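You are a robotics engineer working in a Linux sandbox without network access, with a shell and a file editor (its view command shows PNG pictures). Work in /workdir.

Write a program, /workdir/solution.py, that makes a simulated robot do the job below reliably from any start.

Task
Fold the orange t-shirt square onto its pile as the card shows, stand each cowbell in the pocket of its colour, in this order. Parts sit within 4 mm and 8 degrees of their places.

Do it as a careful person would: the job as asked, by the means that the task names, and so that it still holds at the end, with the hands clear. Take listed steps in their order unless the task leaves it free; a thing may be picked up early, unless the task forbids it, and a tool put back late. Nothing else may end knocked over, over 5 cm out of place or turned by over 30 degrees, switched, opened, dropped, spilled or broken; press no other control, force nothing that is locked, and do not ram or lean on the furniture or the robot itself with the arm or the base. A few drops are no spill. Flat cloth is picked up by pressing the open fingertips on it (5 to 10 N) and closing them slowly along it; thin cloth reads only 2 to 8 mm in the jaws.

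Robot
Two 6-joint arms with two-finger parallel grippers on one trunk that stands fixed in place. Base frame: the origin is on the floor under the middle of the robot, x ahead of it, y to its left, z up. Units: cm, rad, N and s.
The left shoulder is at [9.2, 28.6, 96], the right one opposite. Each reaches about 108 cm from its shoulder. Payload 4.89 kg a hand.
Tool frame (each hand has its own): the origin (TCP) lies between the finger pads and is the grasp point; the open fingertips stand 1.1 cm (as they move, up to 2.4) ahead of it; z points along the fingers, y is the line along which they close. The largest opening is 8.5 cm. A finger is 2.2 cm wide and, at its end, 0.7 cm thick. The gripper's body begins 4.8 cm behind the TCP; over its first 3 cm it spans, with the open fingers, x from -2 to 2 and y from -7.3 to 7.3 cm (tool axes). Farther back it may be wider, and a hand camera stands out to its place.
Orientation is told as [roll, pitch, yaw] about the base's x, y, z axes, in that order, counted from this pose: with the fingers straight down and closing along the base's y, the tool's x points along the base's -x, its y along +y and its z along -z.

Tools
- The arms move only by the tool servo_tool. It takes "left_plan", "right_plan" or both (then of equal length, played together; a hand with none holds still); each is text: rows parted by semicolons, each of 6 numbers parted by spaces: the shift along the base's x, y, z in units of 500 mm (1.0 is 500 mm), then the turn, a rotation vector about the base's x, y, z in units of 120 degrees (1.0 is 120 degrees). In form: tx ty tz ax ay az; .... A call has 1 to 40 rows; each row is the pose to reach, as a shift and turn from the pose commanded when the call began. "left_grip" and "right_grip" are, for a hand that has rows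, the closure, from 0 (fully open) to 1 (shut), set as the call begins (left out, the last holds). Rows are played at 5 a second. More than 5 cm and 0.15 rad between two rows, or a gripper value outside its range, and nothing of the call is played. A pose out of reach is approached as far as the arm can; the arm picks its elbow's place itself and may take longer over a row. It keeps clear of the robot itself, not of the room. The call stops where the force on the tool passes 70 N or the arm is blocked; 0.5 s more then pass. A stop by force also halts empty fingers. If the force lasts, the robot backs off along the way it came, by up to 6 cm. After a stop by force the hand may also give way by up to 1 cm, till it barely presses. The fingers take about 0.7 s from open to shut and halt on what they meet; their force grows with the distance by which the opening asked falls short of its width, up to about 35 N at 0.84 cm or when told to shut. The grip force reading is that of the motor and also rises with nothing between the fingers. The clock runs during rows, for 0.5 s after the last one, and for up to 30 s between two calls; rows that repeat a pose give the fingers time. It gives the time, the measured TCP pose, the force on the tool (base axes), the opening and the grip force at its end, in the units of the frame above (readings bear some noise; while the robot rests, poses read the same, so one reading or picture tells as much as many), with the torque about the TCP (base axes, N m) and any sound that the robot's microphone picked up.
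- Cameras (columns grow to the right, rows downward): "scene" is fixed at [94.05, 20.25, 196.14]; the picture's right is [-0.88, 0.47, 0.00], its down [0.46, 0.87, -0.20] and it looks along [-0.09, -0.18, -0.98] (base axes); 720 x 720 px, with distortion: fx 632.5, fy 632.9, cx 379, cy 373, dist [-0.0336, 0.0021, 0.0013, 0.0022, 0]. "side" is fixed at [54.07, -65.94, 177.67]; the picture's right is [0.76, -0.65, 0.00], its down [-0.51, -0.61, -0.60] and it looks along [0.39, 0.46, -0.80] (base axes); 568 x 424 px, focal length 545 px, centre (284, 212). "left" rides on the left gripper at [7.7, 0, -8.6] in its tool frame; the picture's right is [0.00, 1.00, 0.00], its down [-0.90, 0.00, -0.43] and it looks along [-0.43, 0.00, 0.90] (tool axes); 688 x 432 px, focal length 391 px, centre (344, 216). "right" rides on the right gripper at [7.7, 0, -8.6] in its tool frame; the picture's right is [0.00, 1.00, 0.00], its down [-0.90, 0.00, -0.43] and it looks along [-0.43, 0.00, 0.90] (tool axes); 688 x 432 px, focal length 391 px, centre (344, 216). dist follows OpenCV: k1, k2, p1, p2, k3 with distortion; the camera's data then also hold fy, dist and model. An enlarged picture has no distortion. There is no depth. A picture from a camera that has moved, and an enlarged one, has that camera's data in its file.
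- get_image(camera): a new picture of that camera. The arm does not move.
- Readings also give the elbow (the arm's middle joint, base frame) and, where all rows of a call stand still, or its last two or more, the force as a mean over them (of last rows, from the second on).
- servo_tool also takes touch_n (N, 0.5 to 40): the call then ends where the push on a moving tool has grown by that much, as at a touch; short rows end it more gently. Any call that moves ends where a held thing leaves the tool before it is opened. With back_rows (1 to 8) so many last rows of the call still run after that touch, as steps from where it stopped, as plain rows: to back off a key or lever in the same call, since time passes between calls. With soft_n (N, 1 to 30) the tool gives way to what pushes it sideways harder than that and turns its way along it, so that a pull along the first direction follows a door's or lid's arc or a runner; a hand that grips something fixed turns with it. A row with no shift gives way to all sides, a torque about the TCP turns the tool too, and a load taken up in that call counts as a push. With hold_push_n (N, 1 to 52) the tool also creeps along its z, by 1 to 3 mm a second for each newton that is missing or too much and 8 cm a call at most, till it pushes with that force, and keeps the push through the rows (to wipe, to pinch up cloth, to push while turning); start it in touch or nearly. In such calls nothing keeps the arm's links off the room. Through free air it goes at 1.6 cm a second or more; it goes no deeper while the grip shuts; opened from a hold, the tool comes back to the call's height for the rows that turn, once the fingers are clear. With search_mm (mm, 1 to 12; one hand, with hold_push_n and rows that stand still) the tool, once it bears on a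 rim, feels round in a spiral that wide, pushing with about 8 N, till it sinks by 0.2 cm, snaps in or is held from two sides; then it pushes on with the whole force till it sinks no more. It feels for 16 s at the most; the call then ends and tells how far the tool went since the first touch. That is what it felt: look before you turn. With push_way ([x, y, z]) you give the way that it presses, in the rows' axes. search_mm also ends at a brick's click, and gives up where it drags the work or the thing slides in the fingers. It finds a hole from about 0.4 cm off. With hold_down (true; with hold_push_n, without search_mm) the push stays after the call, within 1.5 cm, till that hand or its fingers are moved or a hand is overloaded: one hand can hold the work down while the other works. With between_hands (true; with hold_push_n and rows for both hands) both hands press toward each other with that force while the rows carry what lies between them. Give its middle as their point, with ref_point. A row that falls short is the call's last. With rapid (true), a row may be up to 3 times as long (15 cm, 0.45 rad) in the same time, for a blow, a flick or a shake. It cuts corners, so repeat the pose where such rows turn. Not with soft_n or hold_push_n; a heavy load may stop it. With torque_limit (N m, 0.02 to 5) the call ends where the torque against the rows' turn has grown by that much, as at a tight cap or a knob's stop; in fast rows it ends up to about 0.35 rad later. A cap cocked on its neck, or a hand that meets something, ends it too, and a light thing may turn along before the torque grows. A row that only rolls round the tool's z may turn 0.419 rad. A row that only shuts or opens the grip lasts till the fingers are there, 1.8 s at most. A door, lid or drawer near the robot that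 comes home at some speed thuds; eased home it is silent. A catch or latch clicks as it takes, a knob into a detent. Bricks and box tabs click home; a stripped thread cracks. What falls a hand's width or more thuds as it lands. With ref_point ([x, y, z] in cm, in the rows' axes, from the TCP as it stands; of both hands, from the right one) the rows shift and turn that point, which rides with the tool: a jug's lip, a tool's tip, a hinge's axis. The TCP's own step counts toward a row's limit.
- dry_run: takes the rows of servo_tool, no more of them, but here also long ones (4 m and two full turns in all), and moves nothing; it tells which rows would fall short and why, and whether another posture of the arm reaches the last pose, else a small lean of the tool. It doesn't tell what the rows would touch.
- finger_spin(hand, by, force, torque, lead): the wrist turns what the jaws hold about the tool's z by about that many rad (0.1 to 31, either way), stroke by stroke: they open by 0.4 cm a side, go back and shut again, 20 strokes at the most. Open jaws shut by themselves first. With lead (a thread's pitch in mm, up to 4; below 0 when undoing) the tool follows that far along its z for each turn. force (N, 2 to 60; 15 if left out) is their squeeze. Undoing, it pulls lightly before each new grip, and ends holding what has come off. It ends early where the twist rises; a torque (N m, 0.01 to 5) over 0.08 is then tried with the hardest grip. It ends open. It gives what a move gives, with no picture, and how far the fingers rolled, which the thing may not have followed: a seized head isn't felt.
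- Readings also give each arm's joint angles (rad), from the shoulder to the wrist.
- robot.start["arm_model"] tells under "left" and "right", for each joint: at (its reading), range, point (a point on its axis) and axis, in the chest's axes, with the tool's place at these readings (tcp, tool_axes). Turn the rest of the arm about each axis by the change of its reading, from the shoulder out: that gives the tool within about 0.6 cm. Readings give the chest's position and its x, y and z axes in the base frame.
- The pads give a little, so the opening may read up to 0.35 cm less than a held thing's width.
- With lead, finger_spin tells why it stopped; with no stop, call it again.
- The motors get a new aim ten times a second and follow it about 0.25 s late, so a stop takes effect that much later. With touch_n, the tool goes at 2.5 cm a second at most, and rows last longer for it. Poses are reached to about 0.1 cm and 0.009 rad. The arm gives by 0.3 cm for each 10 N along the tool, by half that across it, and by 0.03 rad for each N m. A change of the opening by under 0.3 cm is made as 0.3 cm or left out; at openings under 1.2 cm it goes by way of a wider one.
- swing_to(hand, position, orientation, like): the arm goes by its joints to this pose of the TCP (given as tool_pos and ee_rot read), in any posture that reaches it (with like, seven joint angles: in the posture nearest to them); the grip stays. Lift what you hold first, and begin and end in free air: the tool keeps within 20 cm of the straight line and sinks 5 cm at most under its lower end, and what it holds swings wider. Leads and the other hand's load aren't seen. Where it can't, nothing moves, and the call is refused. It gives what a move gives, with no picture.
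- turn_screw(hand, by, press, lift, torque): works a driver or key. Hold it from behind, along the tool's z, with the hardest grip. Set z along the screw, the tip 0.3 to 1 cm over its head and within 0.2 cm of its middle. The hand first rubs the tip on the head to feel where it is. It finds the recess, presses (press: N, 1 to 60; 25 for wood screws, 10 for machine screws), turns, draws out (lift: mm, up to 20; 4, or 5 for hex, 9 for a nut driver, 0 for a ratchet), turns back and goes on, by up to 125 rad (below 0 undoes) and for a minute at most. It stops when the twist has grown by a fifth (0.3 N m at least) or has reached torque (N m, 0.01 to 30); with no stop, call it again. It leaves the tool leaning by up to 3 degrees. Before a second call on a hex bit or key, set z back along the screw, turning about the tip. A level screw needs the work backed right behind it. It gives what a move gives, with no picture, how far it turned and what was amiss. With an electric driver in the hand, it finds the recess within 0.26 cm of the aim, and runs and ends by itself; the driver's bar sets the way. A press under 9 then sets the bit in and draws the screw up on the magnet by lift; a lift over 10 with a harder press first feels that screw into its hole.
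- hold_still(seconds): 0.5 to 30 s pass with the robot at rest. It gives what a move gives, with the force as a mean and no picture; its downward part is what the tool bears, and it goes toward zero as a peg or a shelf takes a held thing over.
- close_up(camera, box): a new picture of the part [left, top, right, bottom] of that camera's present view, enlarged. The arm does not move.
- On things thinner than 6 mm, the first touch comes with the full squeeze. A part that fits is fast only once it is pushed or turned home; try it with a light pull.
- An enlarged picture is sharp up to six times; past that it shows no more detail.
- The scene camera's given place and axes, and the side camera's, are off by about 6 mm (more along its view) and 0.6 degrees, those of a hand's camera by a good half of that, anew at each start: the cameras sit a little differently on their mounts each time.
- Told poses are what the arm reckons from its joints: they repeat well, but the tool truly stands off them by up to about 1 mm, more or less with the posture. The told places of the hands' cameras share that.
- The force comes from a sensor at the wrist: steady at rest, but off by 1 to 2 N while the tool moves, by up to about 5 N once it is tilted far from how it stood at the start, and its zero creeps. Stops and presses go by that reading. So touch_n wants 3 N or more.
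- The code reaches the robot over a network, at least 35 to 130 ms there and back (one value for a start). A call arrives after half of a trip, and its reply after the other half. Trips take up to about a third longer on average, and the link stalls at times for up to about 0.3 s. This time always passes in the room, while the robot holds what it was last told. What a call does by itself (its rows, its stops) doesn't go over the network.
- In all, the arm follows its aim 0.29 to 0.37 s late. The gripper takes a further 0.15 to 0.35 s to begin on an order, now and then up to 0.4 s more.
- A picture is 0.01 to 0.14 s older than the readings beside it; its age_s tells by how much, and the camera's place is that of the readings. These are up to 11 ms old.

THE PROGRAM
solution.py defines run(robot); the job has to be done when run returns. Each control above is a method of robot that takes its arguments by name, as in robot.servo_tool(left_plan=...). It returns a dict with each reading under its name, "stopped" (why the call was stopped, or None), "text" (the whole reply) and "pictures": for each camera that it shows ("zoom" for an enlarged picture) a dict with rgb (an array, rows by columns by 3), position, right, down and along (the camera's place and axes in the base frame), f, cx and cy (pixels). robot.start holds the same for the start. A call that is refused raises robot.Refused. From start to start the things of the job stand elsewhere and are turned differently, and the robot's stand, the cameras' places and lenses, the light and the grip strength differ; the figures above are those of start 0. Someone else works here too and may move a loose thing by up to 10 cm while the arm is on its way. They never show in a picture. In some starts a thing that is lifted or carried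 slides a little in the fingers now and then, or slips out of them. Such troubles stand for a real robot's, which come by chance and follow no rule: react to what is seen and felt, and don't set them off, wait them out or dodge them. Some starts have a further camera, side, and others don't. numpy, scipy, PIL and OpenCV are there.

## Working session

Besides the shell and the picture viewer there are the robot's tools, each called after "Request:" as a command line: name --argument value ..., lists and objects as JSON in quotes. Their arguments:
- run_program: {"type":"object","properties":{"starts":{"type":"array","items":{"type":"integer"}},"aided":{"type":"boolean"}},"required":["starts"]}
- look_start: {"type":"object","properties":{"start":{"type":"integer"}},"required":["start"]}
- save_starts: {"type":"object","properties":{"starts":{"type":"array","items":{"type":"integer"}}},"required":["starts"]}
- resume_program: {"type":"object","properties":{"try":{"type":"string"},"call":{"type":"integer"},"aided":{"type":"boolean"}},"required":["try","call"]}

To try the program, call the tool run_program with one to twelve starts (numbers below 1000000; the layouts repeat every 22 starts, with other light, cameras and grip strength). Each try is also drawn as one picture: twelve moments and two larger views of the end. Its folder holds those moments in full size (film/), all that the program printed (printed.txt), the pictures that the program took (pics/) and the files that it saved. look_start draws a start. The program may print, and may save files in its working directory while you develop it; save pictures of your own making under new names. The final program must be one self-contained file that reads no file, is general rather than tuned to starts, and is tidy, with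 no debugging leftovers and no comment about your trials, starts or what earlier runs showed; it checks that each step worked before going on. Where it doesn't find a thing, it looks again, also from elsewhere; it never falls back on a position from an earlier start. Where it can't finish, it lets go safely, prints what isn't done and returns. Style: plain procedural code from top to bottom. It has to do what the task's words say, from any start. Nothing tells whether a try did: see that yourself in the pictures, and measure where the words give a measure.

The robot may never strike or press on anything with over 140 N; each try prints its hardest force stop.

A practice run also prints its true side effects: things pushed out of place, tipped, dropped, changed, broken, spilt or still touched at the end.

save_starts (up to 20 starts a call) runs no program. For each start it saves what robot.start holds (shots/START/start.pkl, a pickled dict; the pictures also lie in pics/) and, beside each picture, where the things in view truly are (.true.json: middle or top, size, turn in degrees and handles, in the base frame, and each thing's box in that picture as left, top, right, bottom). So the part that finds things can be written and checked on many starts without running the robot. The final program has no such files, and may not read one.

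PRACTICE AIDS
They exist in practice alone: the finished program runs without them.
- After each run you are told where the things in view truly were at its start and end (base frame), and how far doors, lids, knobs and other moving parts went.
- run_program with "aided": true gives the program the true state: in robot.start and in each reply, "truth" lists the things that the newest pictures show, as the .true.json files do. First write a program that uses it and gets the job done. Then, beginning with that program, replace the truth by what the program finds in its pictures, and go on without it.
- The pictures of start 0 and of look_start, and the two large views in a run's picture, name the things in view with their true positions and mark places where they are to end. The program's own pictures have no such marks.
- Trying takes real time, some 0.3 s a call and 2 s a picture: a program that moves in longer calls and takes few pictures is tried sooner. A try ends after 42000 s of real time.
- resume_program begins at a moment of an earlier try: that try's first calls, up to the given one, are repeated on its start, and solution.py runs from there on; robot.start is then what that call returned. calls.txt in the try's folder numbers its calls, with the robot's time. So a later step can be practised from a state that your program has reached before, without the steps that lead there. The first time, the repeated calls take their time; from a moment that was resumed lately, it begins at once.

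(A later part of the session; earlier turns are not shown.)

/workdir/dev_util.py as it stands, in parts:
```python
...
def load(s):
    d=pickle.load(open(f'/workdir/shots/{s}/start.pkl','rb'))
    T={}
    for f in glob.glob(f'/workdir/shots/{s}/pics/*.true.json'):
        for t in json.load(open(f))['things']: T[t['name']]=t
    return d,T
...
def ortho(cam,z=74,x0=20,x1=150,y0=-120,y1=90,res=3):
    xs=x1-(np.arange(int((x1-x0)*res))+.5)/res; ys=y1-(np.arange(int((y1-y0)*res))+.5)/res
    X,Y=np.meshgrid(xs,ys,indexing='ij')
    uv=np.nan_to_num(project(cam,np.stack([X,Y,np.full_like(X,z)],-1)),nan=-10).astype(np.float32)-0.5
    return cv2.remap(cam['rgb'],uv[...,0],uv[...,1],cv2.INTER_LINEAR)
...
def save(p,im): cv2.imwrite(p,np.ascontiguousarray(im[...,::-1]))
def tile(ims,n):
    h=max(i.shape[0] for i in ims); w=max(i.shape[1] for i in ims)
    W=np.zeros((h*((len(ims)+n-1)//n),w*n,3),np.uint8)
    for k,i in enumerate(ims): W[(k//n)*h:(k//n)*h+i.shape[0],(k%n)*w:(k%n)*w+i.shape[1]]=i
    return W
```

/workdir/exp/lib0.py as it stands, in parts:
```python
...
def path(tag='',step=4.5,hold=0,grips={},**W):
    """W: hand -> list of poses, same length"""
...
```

```bash
cd /workdir; ls; cat exp/lib0.py exp/kin.py exp/common.py
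```

```text
aud.sh
dev_util.py
exp
lg.py
mock.py
mont.py
pics
runs
shots
solution.py
start0
tmp
import time, json, pickle
import numpy as np, cv2
from scipy.spatial.transform import Rotation as Rot
R0=np.diag([-1.,1.,-1.])
S={}
def rot_of(r,h): return Rot.from_euler('xyz',r[h+'_ee_rot']).as_matrix()@R0
def ori(yaw=0,tilt=0,toward=0):
    ax=np.array([np.sin(np.radians(toward)),-np.cos(np.radians(toward)),0])
    return Rot.from_rotvec(ax*np.radians(tilt)).as_matrix()@Rot.from_euler('z',yaw,degrees=True).as_matrix()@R0
import os
LOG=open('log.txt','a')
def print(*a,**k):
    LOG.write(' '.join(str(x) for x in a)+'\n'); LOG.flush()
def note(r,tag=''):
    S['r']=r
    if r.get('truth'): S['truth']=r['truth']
    print(f"{tag} t={r.get('time')} real={time.time()-S['t0']:.0f} stop={str(r.get('stopped'))[:40]} {[l[:150] for l in r['text'].splitlines() if 'reach' in l or 'clear' in l or 'short' in l or 'sound' in l]}",*[f"{h[0]} {r[h+'_tool_pos']} F{r[h+'_contact_force']} w{r[h+'_gripper_width']} g{r[h+'_finger_force']}" for h in('left','right') if h+'_tool_pos' in r],flush=True)
    return r
def init(robot):
    S['robot']=robot; S['t0']=time.time(); r=robot.start; note(r,'start'); sync()
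def sync(hs=('left','right')):
    for h in hs: S[h]=(np.array(S['r'][h+'_tool_pos']),rot_of(S['r'],h))
def rows(h,poses):
    p0,Ra=S[h]
    return '; '.join(' '.join('%.5f'%v for v in [*((p-p0)/50),*(Rot.from_matrix(R@Ra.T).as_rotvec()/np.radians(120))]) for p,R in poses)
def play(plans,tag='',**kw):
    n=len(next(iter(plans.values())))
    for i in range(0,n,40):
        a={h+'_plan':rows(h,P[i:i+40]) for h,P in plans.items()}
        r=note(S['robot'].servo_tool(**a,**kw),tag)
        if r['stopped']:
            sync(list(plans)); return r
        for h,P in plans.items(): S[h]=P[min(i+40,n)-1]
    return r
def line(a,b,n):
    rv=Rot.from_matrix(b[1]@a[1].T).as_rotvec()
    return [(a[0]+(b[0]-a[0])*k/n,Rot.from_rotvec(rv*k/n).as_matrix()@a[1]) for k in range(1,n+1)]
def move(step=4.5,n=1,hold=0,tag='',left=None,right=None,**kw):
    G={}
    for h,g in (('left',left),('right',right)):
        if g is None: continue
        if not isinstance(g,tuple): g=(g,S[h][1])
        G[h]=(np.array(g[0],float),g[1])
        n=max(n,int(np.ceil(np.linalg.norm(G[h][0]-S[h][0])/step)),int(np.ceil(Rot.from_matrix(G[h][1]@S[h][1].T).magnitude()/0.14)))
    return play({h:line(S[h],g,n)+[g]*hold for h,g in G.items()},tag,**kw)
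def grip(h,g,n=4,**kw): return play({h:[S[h]]*n},'grip',**{h+'_grip':g},**kw)
def pic(c):
    r=S['robot'].get_image(camera=c)
    if r.get('truth'): S['truth']=r['truth']
    return r['pictures'][c]
def things():
    t=S['truth']
    if isinstance(t,dict): t=t['things']
    return {x['name']:x for x in t}

def ahead(w): return 2.4-(5.67-np.sqrt(32.5-(w/2-0.6)**2))
def heapframe():
    oc=np.array(things()['orange t-shirt']['own_corners'])[:,:2]
    a,b=np.array([88.3,-21.7]),np.array([87.4,-3.0])
    th=np.arctan2(*(oc[3]-oc[2])[::-1])-np.arctan2(*(b-a)[::-1])
    M=np.array([[np.cos(th),-np.sin(th)],[np.sin(th),np.cos(th)]])
    return (lambda p: M@(np.array(p)-a)+oc[2]), np.degrees(th)
def sh():
    t=things().get('orange t-shirt'); print('   SHIRT',{k:t[k] for k in('centre','own_corners','neck','lies_open','top_z')} if t else None)
def at(xy,z,R,w=0): return (np.array([xy[0],xy[1],z])-R[:,2]*ahead(w),R)
def zoom(c,P,half):
    cam=S['robot'].start['pictures'].get(c) or pic(c); q=np.array(P)-cam['position']; d=q@cam['along']
    u=cam['cx']+cam['f']*(q@cam['right'])/d; v=cam['cy']+cam['f']*(q@cam['down'])/d; h=half*cam['f']/d
    H,W=cam['rgb'].shape[:2]
    try:
        r=S['robot'].close_up(camera=c,box=[int(max(0,u-h)),int(max(0,v-h)),int(min(W,u+h)),int(min(H,v+h))])
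        if r.get('truth'): S['truth']=r['truth']
        return r['pictures']['zoom']
    except Exception as e: print('zoom',e)
def project(cam,P):
    P=np.asarray(P,float); q=P-np.asarray(cam['position'])
    z=q@np.asarray(cam['along']); z=np.where(z>1e-3,z,np.nan)
    x=q@np.asarray(cam['right'])/z; y=q@np.asarray(cam['down'])/z
    if cam.get('dist') is not None:
        k1,k2,p1,p2,k3=cam['dist']; r2=x*x+y*y; g=1+k1*r2+k2*r2*r2+k3*r2**3
        x,y=x*g+2*p1*x*y+p2*(r2+2*x*x),y*g+p1*(r2+2*y*y)+2*p2*x*y
    return np.stack([cam['f']*x+cam['cx'],cam.get('fy',cam['f'])*y+cam['cy']],-1)
def ortho(cam,z,x0,x1,y0,y1,res):
    xs=x1-(np.arange(int((x1-x0)*res))+.5)/res; ys=y1-(np.arange(int((y1-y0)*res))+.5)/res
    X,Y=np.meshgrid(xs,ys,indexing='ij')
    uv=np.nan_to_num(project(cam,np.stack([X,Y,np.full_like(X,z)],-1)),nan=-10).astype(np.float32)-0.5
    return cv2.remap(cam['rgb'],uv[...,0],uv[...,1],cv2.INTER_LINEAR)
def snap(name,c=(76,-12),half=32,z=74.3):
    cam=zoom('scene',[c[0],c[1],z],half*1.2); res=10
    o=ortho(cam,z,c[0]-half,c[0]+half,c[1]-half,c[1]+half,res)
    t=things().get('orange t-shirt')
    for k,q in enumerate(t['own_corners']+[t['neck']] if t else []):
        cv2.circle(o,(int((c[1]+half-q[1])*res),int((c[0]+half-q[0])*res)),3,(0,255,0),-1)
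    for g in range(-200,200,10):
        u=int((c[1]+half-g)*res); v=int((c[0]+half-g)*res)
        cv2.line(o,(u,0),(u,8),(255,255,255),1); cv2.line(o,(0,v),(8,v),(255,255,255),1)
        cv2.putText(o,str(g),(u-8,22),0,0.4,(255,255,255),1); cv2.putText(o,str(g),(10,v+4),0,0.4,(255,255,255),1)
    S['n']=S.get('n',0)+1
    cv2.imwrite('s%02d_%s.jpg'%(S['n'],name),o[...,::-1]); sh()
def which(): return int(os.getcwd().split('start')[-1].split('_')[0])
def path(tag='',step=4.5,hold=0,grips={},**W):
    """W: hand -> list of poses, same length"""
    kw={k:v for k,v in W.items() if k not in('left','right')}; W={h:v for h,v in W.items() if h in('left','right')}
    out={h:[] for h in W}; cur={h:S[h] for h in W}
    for i in range(len(next(iter(W.values())))):
        n=1
        for h in W:
            g=W[h][i]; n=max(n,int(np.ceil(np.linalg.norm(g[0]-cur[h][0])/step)),int(np.ceil(Rot.from_matrix(g[1]@cur[h][1].T).magnitude()/0.14)))
        for h in W: out[h]+=line(cur[h],W[h][i],n); cur[h]=W[h][i]
    for h in W: out[h]+=[cur[h]]*hold
    return play(out,tag,**kw)
BASE={'left':np.array([6.,42,96]),'right':np.array([6.,-42,96])}
SIDE={'left':1.,'right':-1.}
UP=np.array([0,0,1.])
def arm(h,p,R):
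    s=SIDE[h]; z=R[:,2]; W=p-24.2*z; d=W-BASE[h]; rho=np.hypot(d[0],d[1])
    phi=np.arctan2(d[1],d[0])+s*np.arcsin(min(1,13.4/rho))
    u=np.array([np.cos(phi),np.sin(phi),0]); v=np.array([-u[1],u[0],0])
    a=np.cross(z,v); sn=np.linalg.norm(a); a/=sn
    W2=W-10*a; e=W2-BASE[h]; eu,ez=e@u,e[2]; D=np.hypot(eu,ez)
    c=np.clip((42.5**2+D*D-39.2**2)/(2*42.5*D),-1,1); el=np.arctan2(ez,eu)+np.arccos(c)
    E=BASE[h]+42.5*(np.cos(el)*u+np.sin(el)*UP)
    q6=np.arctan2(-R[:,1]@a,-R[:,0]@a)
    W1=W2+s*12.7*v
    return dict(spare=81.65-D,q6=q6,sn=sn,W=W,W2=W2,W1=W1,E=E-s*.7*v,Eu=E-s*13.8*v,Sh=BASE[h]-s*13.8*v,phi=phi,v=v,a=a)
def capsules(h,p,R,w=0):
    k=arm(h,p,R); z=R[:,2]; cam=p+R@[7.7,0,-9.5]; y=R[:,1]*(w/2+.5)
    return k,[(k['Sh'],k['Eu'],5.8),(k['Eu'],k['E'],6),(k['E'],k['W1'],4.3),(k['W1'],k['W2'],4.6),(k['W2'],k['W'],4.6),(k['W']-5*z,p-13*z,4.4),(p-13*z,p-8*z,4.4),(p-5*z-y,p-5*z+y,2.4),(p-2*z,p+1.2*z,1.2),(cam,cam,2.8)]
def segd(a,b,c,d):
    t=np.linspace(0,1,12)[:,None]; P=a+(b-a)*t; e=d-c; u=np.clip((P-c)@e/max(e@e,1e-9),0,1)[:,None]
    return np.linalg.norm(P-c-u*e,axis=1).min()
def clear(l,r):
    A=capsules('left',*l)[1]; B=capsules('right',*r)[1]
    return min(segd(a,b,c,d)-ra-rb for a,b,ra in A for c,d,rb in B)
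def audit(plans):
    n=len(next(iter(plans.values()))); P={h:plans.get(h,[S[h]]*n) for h in SIDE}; out=''
    for h in plans:
        K=[capsules(h,*q) for q in P[h]]
        out+=' %s: spare %.1f q6 %.1f..%.1f sn %.2f low %.1f'%(h[0],min(k['spare'] for k,c in K),min(k['q6'] for k,c in K),max(k['q6'] for k,c in K),min(k['sn'] for k,c in K),min(min(a[2],b[2])-r for k,c in K for a,b,r in c[:8]+c[9:])-74)
    return out+' clear %.1f'%min(clear(l,r) for l,r in zip(P['left'],P['right']))
_play=play
def play(plans,tag='',**kw):
    if os.environ.get('MOCK'): print('  AUDIT',tag,len(next(iter(plans.values()))),audit(plans))
    return _play(plans,tag,**kw)
MOCK=os.environ.get('MOCK')
def tip(h): return S[h][0]+S[h][1][:,2]*2.4
def pair(x,z,half,y0,fwd,inw=15):
    Rf=ori(0,fwd,0)@R0.T
    return at((x,y0+half),z,Rf@ori(-90,inw,-90)),at((x,y0-half),z,Rf@ori(90,inw,90))
def go(L,tag,**kw): return path(tag,left=[a for a,b in L],right=[b for a,b in L],**kw)
def G(w): return float(np.clip(1-w/8.5,0,1))
def back(h,d,up=0): return (S[h][0]-S[h][1][:,2]*d+UP*up,S[h][1])
def yawof(h): y=S[h][1][:,1]; return np.degrees(np.arctan2(-y[0],y[1]))
def away(**kw):
    path('away',left=[back('left',4,2),back('left',4,8),(np.array([46,45,103.]),ori(yawof('left')))],right=[back('right',4,2),back('right',4,8),(np.array([46,-50,103.]),ori(yawof('right')))],**kw)
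def release(w=3.0,hands=('left','right')):
    play({h:[(S[h][0]+UP*0.06*(i+1),S[h][1]) for i in range(3)] for h in hands},'open',**{h+'_grip':G(w) for h in hands})
def pinch(w,z=None,press=0.0,**A):
    """A: hand -> (xy,R)"""
    z=z or {}; Z=lambda h:z.get(h,74.2)
    path('over',**{h:[at(p,Z(h)+9,R,w)] for h,(p,R) in A.items()},**{h+'_grip':G(w) for h in A})
    path('down',step=3,hold=1,**{h:[at(p,Z(h)+1.5,R,w),at(p,Z(h)-0.1-press,R,w)] for h,(p,R) in A.items()})
    for h in A: pic(h)
    move(n=4,tag='shut',**{h:at(p,Z(h)-0.15-press,R) for h,(p,R) in A.items()},**{h+'_grip':1 for h in A})
    for h in A: pic(h)
def shift_bell(name,to):
    b=things()[name+' cowbell']; c=b['centre']; yaw=(b['yaw']+90)%180-90; R=ori(yaw)
    path('bell',left=[(np.array([c[0],c[1],92]),R),(np.array([c[0],c[1],77.3]),R)],left_grip=G(5.5),hold=1)
    grip('left',1,1)
    path('bell',left=[(np.array([c[0],c[1],88]),R),(np.array([*to,88]),R),(np.array([*to,79]),R),(np.array([*to,77.3]),R)],hold=1)
    grip('left',G(5),1); move(left=[*to,95])
def oc():
    t=things()['orange t-shirt']; return np.array(t['own_corners'])[:,:2],np.array(t['neck'])[:2]
def stage1(y0,xe):
    F,th=heapframe(); pl,pr=F((85.3,-4.2)),F((89.6,-23.4))
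    move(left=at(pl+[0,3],92,ori(th-90,15,th-90),5),right=at(pr-[0,3],92,ori(th+52,15,th+52),5))
    pinch(5.0,dict(left=74.35,right=74.4),left=(pl,ori(th-90,15,th-90)),right=(pr,ori(th+52,15,th+52)))
    a=(np.array([pl[0],pl[1]+1,95.]),S['left'][1]); b=(np.array([pr[0],pr[1]-1,95.]),S['right'][1]); h0=22
    go([(a,b),pair(62,108,h0,y0,0,25),pair(xe-6,106,h0,y0,0),pair(xe-5,98,h0,y0,0),pair(xe+12,90,h0,y0,0),pair(xe+29,85,h0,y0,20),pair(xe+29,82,h0-1,y0,25),pair(xe+22,75,h0-2,y0,25)],'lay1',step=4.2)
    release(3.5); away(); snap('lay1',(70,y0))
```

```bash
cd /workdir; cat exp/e4.py; cat dev_util.py mont.py lg.py mock.py aud.sh; ls runs
```

```text
def tl(yaw,fwd,inw=0,toward=0): return ori(0,fwd,0)@R0.T@ori(yaw,inw,toward)
def run(robot):
    init(robot); k=which()//22; y0=-2; xe=54
    shift_bell('red',(91,42)); stage1(y0,xe)
    C,N=oc()
    if MOCK: C=np.array([[57.7,14,],[57.4,-17],[78,-23],[76,19]]); N=np.array([86.4,-2])
    # shoulder lateral, mode, opening
    sl,ms,mh,w={0:(15,'b','b',3.5),1:(13.2,'a','a',3.5),2:(18,'b','b',3.5),3:(15.5,'b','b',5),4:(15,'a','d',3.5),5:(15,'b','b',3.5),6:(15,'a','a',3.5),7:(13,'b','b',3.5)}[k]
    edge=-2.4-max(0,sl-13.2)*0.6
    if ms=='b': ps=N+[edge-1.3,sl]; ys=0; ss=sl-w/2
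    else: ps=N+[edge-(w/2-1.0),sl]; ys=90; ss=sl-1
    hc=C[0]+[-0.6,0.0]
    if mh=='b': ph=hc+[1.8,-(w/2-1)]; yh=0; sh_=16.25-(w-1)
    elif mh=='a': ph=hc+[w/2-1,-1.3]; yh=90; sh_=16.25-2.3
    else: ph=hc+[1,-1]; yh=45; sh_=16.25-2.5
    Rh=ori(yh); Rs=ori(ys) if ys==0 else ori(ys,20,90)
    if ys==0: Rs=ori(0,12,0)
    if yh==0: Rh=ori(0,33,0)
    T=45 if ys==0 else 36
    pinch(w,left=(ph,Rh),right=(ps,Rs))
    def two(x,z,half,fwd,dx=0,dz=0): return at((x,y0+2+half),z,tl(yh-90,fwd)),at((x+dx,y0+2-half),z+dz,tl(ys-90,fwd))
    m=(ph+ps)/2
    L=[(at(ph,84,Rh),at(ps,84,Rs))]
    for f,z,half in((0.25,97,15),(0.6,110,16.5),(1,118,17)):
        a=np.radians(180-90*f); c=m*(1-f)+np.array([72,y0+2])*f; u=np.array([np.cos(a),np.sin(a)])
        L.append((at(c+half*u,z,ori(yh-90*f,25*(1-f),0)),at(c-half*u,z,ori(ys-90*f,20*(1-f),45))))
    go(L,'lift2',step=4.2); pic('scene');pic('side');sh()
    go([two(72,118,22,0)],'stretch',touch_n=3); half=(tip('left')[1]-tip('right')[1])/2-0.5
    if MOCK: half=19
    print('half',half); pic('scene');pic('side');sh()
    xc=65; dx=sh_-ss; xl=xc-sh_
    go([two(90,117,half,55,dx),two(91,110,half,55,dx),two(72,91,half,T,dx),two(xl+4,78,half,T,dx),two(xl,75.3,half,T,dx)],'lay2',step=4)
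    snap('lay2',(70,y0))
    def fold(f,hgt):
        out=[]
        for s,e in((sh_,0),(ss,0)):
            r=s-9.3; out.append((xc-9.3-r*np.cos(f*np.pi),75+hgt*r*np.sin(f*np.pi)+0.3*f))
        return two(out[0][0],out[0][1],half,T-(T+40)*f,out[1][0]-out[0][0],out[1][1]-out[0][1])
    go([fold(f,0.7) for f in(.25,.5,.75,1)],'fold1',step=2,hold=1); pic('left');pic('right')
    release(3.0); away(); snap('fold1',(70,y0))
    C,N=oc()
    if MOCK: C=np.array([[63,20],[81,20],[87,-12],[60,-12]]); N=np.array([65,-21])
    xc=(N[0]+C[1][0]-15.6)/2; w=3.5
    if k%2==0:
        ph=C[1]+[0.3-(w/2-1),-1.3]; ps=C[2]+[-0.5,1.2]; yh=-90; ys=70; f0=0; inner=(w/2,w/2)
    else:
        ph=C[1]+[-1.0,0.6-(w/2-1)]; ps=C[2]+[-0.8,0.6]; yh=0; ys=25; f0=20; inner=(1,1)
    ph=np.array(ph); Rh=ori(yh,f0,yh if f0 else 0); Rs=ori(ys,f0,ys if f0 else 0)
    pinch(w,left=(ph,Rh),right=(ps,Rs))
    def fold2(f,hgt):
        out=[]
        for p,R,i in((ph,Rh,inner[0]),(ps,Rs,inner[1])):
            r=p[0]-i-xc-9.3; x=xc+9.3+r*np.cos(f*np.pi)+i*(1-f)**2
            out.append(at((x,p[1]),74.5+hgt*r*np.sin(f*np.pi)+0.9*f,tl(0,(45 if f0==0 else 16)*f)@R0.T@R))
        return tuple(out)
    go([fold2(f,0.7) for f in(.15,.3,.5,.7,.85,1)],'fold2',step=3,hold=1); pic('left');pic('right')
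    release(3.0); away(); snap('fold2',(70,y0))
    move(left=(np.array([50,5,108]),ori(0))); pic('left'); pic('side')
import json,pickle,glob,numpy as np,cv2
def load(s):
    d=pickle.load(open(f'/workdir/shots/{s}/start.pkl','rb'))
    T={}
    for f in glob.glob(f'/workdir/shots/{s}/pics/*.true.json'):
        for t in json.load(open(f))['things']: T[t['name']]=t
    return d,T
def project(cam,P):
    P=np.asarray(P,float); q=P-np.asarray(cam['position'])
    z=q@np.asarray(cam['along']); z=np.where(z>1e-3,z,np.nan)
    x=q@np.asarray(cam['right'])/z; y=q@np.asarray(cam['down'])/z
    if cam.get('dist') is not None:
        k1,k2,p1,p2,k3=cam['dist']; r2=x*x+y*y; g=1+k1*r2+k2*r2*r2+k3*r2**3
        x,y=x*g+2*p1*x*y+p2*(r2+2*x*x),y*g+p1*(r2+2*y*y)+2*p2*x*y
    return np.stack([cam['f']*x+cam['cx'],cam.get('fy',cam['f'])*y+cam['cy']],-1)
def ortho(cam,z=74,x0=20,x1=150,y0=-120,y1=90,res=3):
    xs=x1-(np.arange(int((x1-x0)*res))+.5)/res; ys=y1-(np.arange(int((y1-y0)*res))+.5)/res
    X,Y=np.meshgrid(xs,ys,indexing='ij')
    uv=np.nan_to_num(project(cam,np.stack([X,Y,np.full_like(X,z)],-1)),nan=-10).astype(np.float32)-0.5
    return cv2.remap(cam['rgb'],uv[...,0],uv[...,1],cv2.INTER_LINEAR)
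def loadpic(p):
    c=json.load(open(p.replace('.png','.json'))); c['rgb']=cv2.imread(p)[...,::-1].copy(); return c
def save(p,im): cv2.imwrite(p,np.ascontiguousarray(im[...,::-1]))
def tile(ims,n):
    h=max(i.shape[0] for i in ims); w=max(i.shape[1] for i in ims)
    W=np.zeros((h*((len(ims)+n-1)//n),w*n,3),np.uint8)
    for k,i in enumerate(ims): W[(k//n)*h:(k//n)*h+i.shape[0],(k%n)*w:(k%n)*w+i.shape[1]]=i
    return W
import sys,glob
from dev_util import *
# usage: mont.py ncols height file...
n=int(sys.argv[1]); H=int(sys.argv[2]); ims=[]
for f in sys.argv[3:]:
    im=cv2.imread(f)[...,::-1]; k=H/max(im.shape[:2]); im=cv2.resize(im,None,fx=k,fy=k,interpolation=cv2.INTER_AREA).copy()
    cv2.putText(im,f.replace('runs/','').replace('pics/','').replace('.png','').replace('.jpg','').replace('start',''),(3,14),0,0.5,(255,255,0),1); ims.append(im)
save('/workdir/tmp/a.jpg',tile(ims,n))
import sys,re
pat=sys.argv[1]
for f in sys.argv[2:]:
    print('==',f)
    for l in open(f+'/log.txt'):
        if re.search(pat,l):
            l=l.replace('stop=None','').replace(' []','').replace(', ',',').rstrip()
            print(l[:230])
import sys,os,pickle,numpy as np
from scipy.spatial.transform import Rotation as Rot
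from dev_util import load
R0=np.diag([-1.,1,-1])
class Mock:
    class Refused(Exception): pass
    def __init__(s,k):
        d,T=load(k%22); s.start=d; d['truth']=list(T.values()); s.t=0
        s.P={h:(np.array(d[h+'_tool_pos']),np.eye(3)) for h in('left','right')}; s.w={'left':8.5,'right':8.5}
    def rep(s,**k):
        r=dict(s.start); r['text']=''; r['time']=round(s.t,1); r.pop('truth')
        for h in s.P: r[h+'_tool_pos']=list(np.round(s.P[h][0],2)); r[h+'_ee_rot']=list(Rot.from_matrix(s.P[h][1]).as_euler('xyz')); r[h+'_gripper_width']=s.w[h]
        r.update(k); return r
    def servo_tool(s,**k):
        for h in s.P:
            if h+'_plan' not in k: continue
            rows=np.array([[float(x) for x in r.split()] for r in k[h+'_plan'].split(';')]); assert len(rows)<=40
            D=np.diff(np.vstack([np.zeros(6),rows]),axis=0); assert np.linalg.norm(D[:,:3],axis=1).max()*50<=(15 if k.get('rapid') else 5.001)
            p,R=s.P[h]; s.P[h]=(p+rows[-1,:3]*50,Rot.from_rotvec(rows[-1,3:]*np.radians(120)).as_matrix()@R)
            if h+'_grip' in k: s.w[h]=8.5*(1-k[h+'_grip'])
        s.t+=len(rows)*.2+.6
        return s.rep()
    def get_image(s,camera): return s.rep(pictures={camera:s.start['pictures'][camera]})
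    def close_up(s,camera,box): return s.rep(pictures={'zoom':s.start['pictures'][camera]})
if __name__=='__main__':
    k=int(sys.argv[1]); os.environ['MOCK']='1'; d=f'/workdir/tmp/mock_start{k}'; os.makedirs(d,exist_ok=True); os.chdir(d)
    if os.path.exists('log.txt'): os.remove('log.txt')
    G={}; exec(open('/workdir/solution.py').read(),G); m=Mock(k); G['run'](m); print('time',m.t)
    print(''.join(l for l in open('log.txt') if 'AUDIT' in l))
for s in "$@"; do echo "== $s"; python3 mock.py $s | python3 -c "
import sys,re
for l in sys.stdin:
    if 'AUDIT' not in l:
        if l.strip(): print(l.rstrip())
        continue
    f=lambda k:[float(x) for x in re.findall(k+r' (-?[\d.]+?)(?: |$)',l.strip())]
    q=[abs(float(x)) for m in re.findall(r'q6 (-?\d\.\d)\.\.(-?\d\.\d)',l) for x in m]
    if min(f('spare'))<0.7 or min(f('low'))<1.5 or min(f('clear'))<3 or max(q)>2.9 or min(f('sn'))<.4: print(l.rstrip())
"; done
003_start0
004_start27
004_start29
004_start5
004_start6
004_start7
005_start116
005_start138
005_start28
005_start50
005_start6
005_start72
005_start94
006_start115
006_start137
006_start159
006_start27
006_start49
006_start5
006_start71
006_start93
```

```bash
cd /workdir; ls runs/006_start5 runs/006_start5/pics | head -80; python3 mont.py 4 450 runs/006_start5/s0*.jpg runs/006_start49/s0*.jpg runs/006_start159/s0*.jpg
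```

```text
runs/006_start5:
calls.txt
film
film.png
log.txt
pics
printed.txt
s01_lay1.jpg
s02_lay2.jpg
s03_fold1.jpg
s04_fold2.jpg
solution.py

runs/006_start5/pics:
000_left.json
000_left.png
000_right.json
000_right.png
000_scene.json
000_scene.png
000_side.json
000_side.png
012_left.json
012_left.png
013_right.json
013_right.png
016_left.json
016_left.png
017_right.json
017_right.png
023_zoom.json
023_zoom.png
027_left.json
027_left.png
028_right.json
028_right.png
030_left.json
030_left.png
031_right.json
031_right.png
034_scene.json
034_scene.png
035_side.json
035_side.png
037_scene.json
037_scene.png
038_side.json
038_side.png
041_zoom.json
041_zoom.png
043_left.json
043_left.png
044_right.json
044_right.png
048_zoom.json
048_zoom.png
052_left.json
052_left.png
053_right.json
053_right.png
056_left.json
056_left.png
057_right.json
057_right.png
059_left.json
059_left.png
060_right.json
060_right.png
064_zoom.json
064_zoom.png
067_left.json
067_left.png
068_side.json
068_side.png
```

View /workdir/tmp/a.jpg

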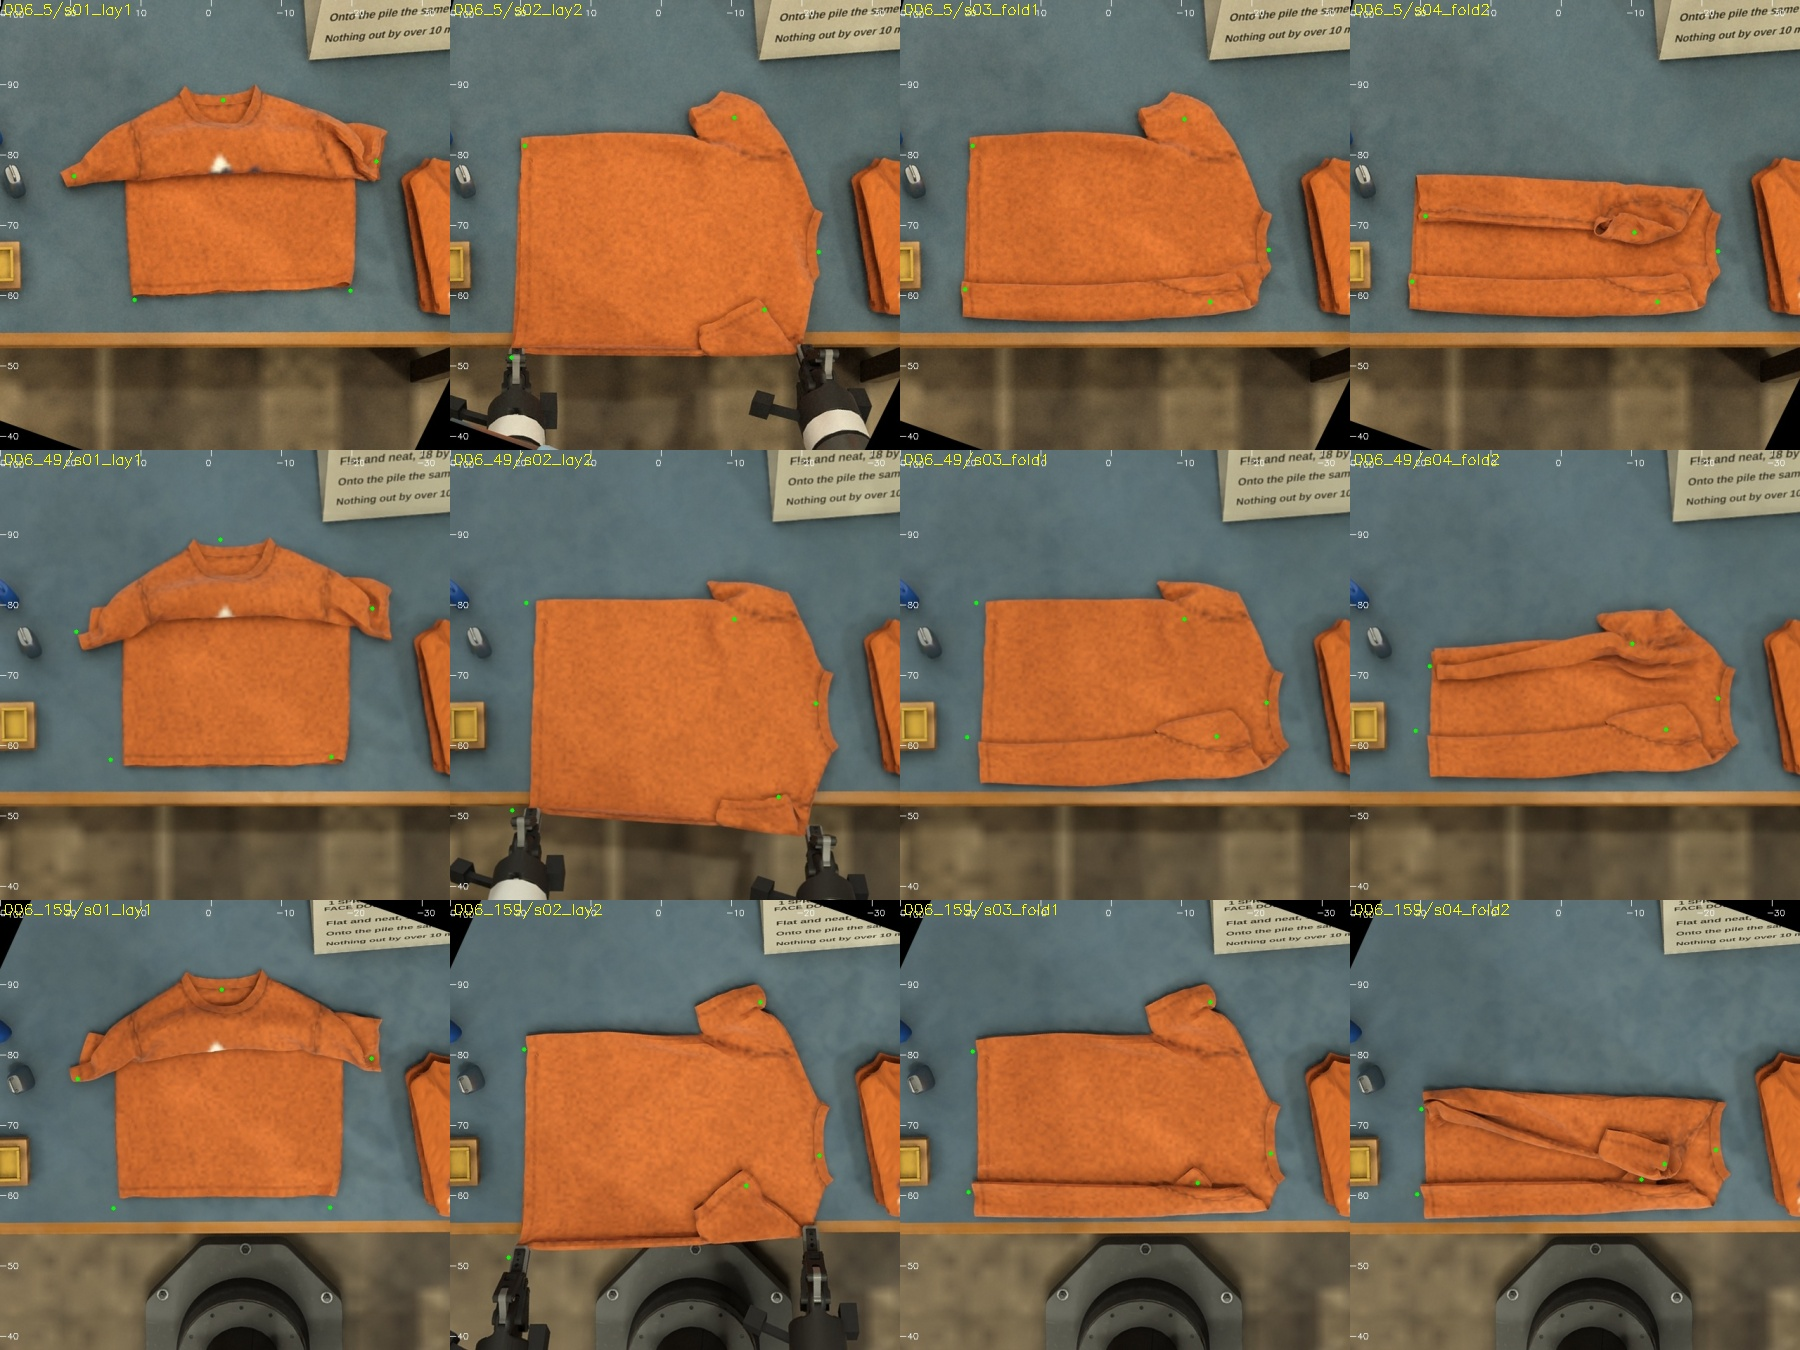

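View /workdir/start0/pics/000_scene.png

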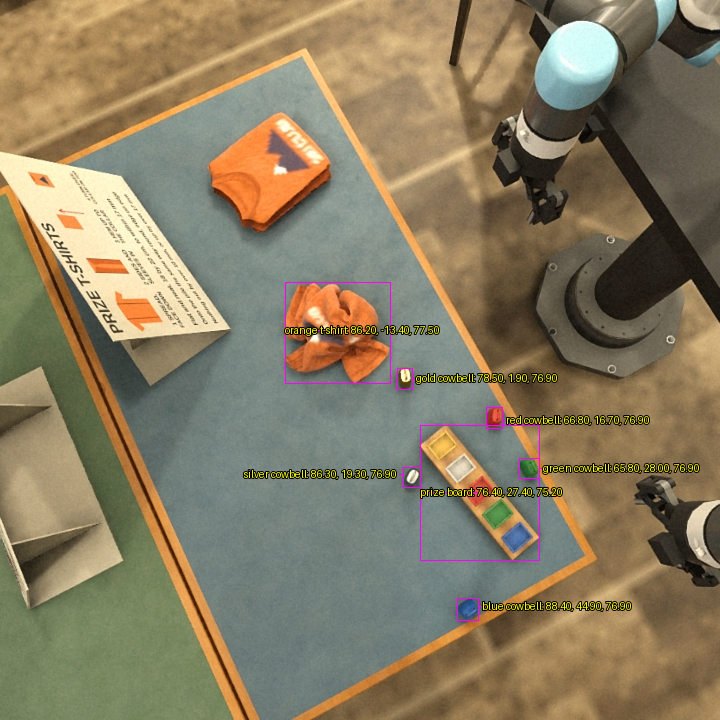

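```bash
cd /workdir; cat > tmp/lay.py <<'E'
import sys; sys.path.insert(0,'/workdir')
from dev_util import *
ims=[]
for s in range(22):
    d,T=load(s); o=ortho(d['pictures']['scene'],74,25,135,-95,80,2.6).copy()
    P=lambda x,y:(int((80-y)*2.6),int((135-x)*2.6))
    for b in (42,-42): cv2.circle(o,P(6,b),int(92.7*2.6),(255,255,255),1)
    for n,t in T.items():
        if 'cowbell' in n: cv2.circle(o,P(*t['centre'][:2]),7,(255,0,255),1)
    cv2.putText(o,str(s),(4,18),0,.7,(255,255,0),2); ims.append(o)
save('tmp/a.jpg',tile(ims,4))
E
python3 tmp/lay.py
```

```text
(no output)
```

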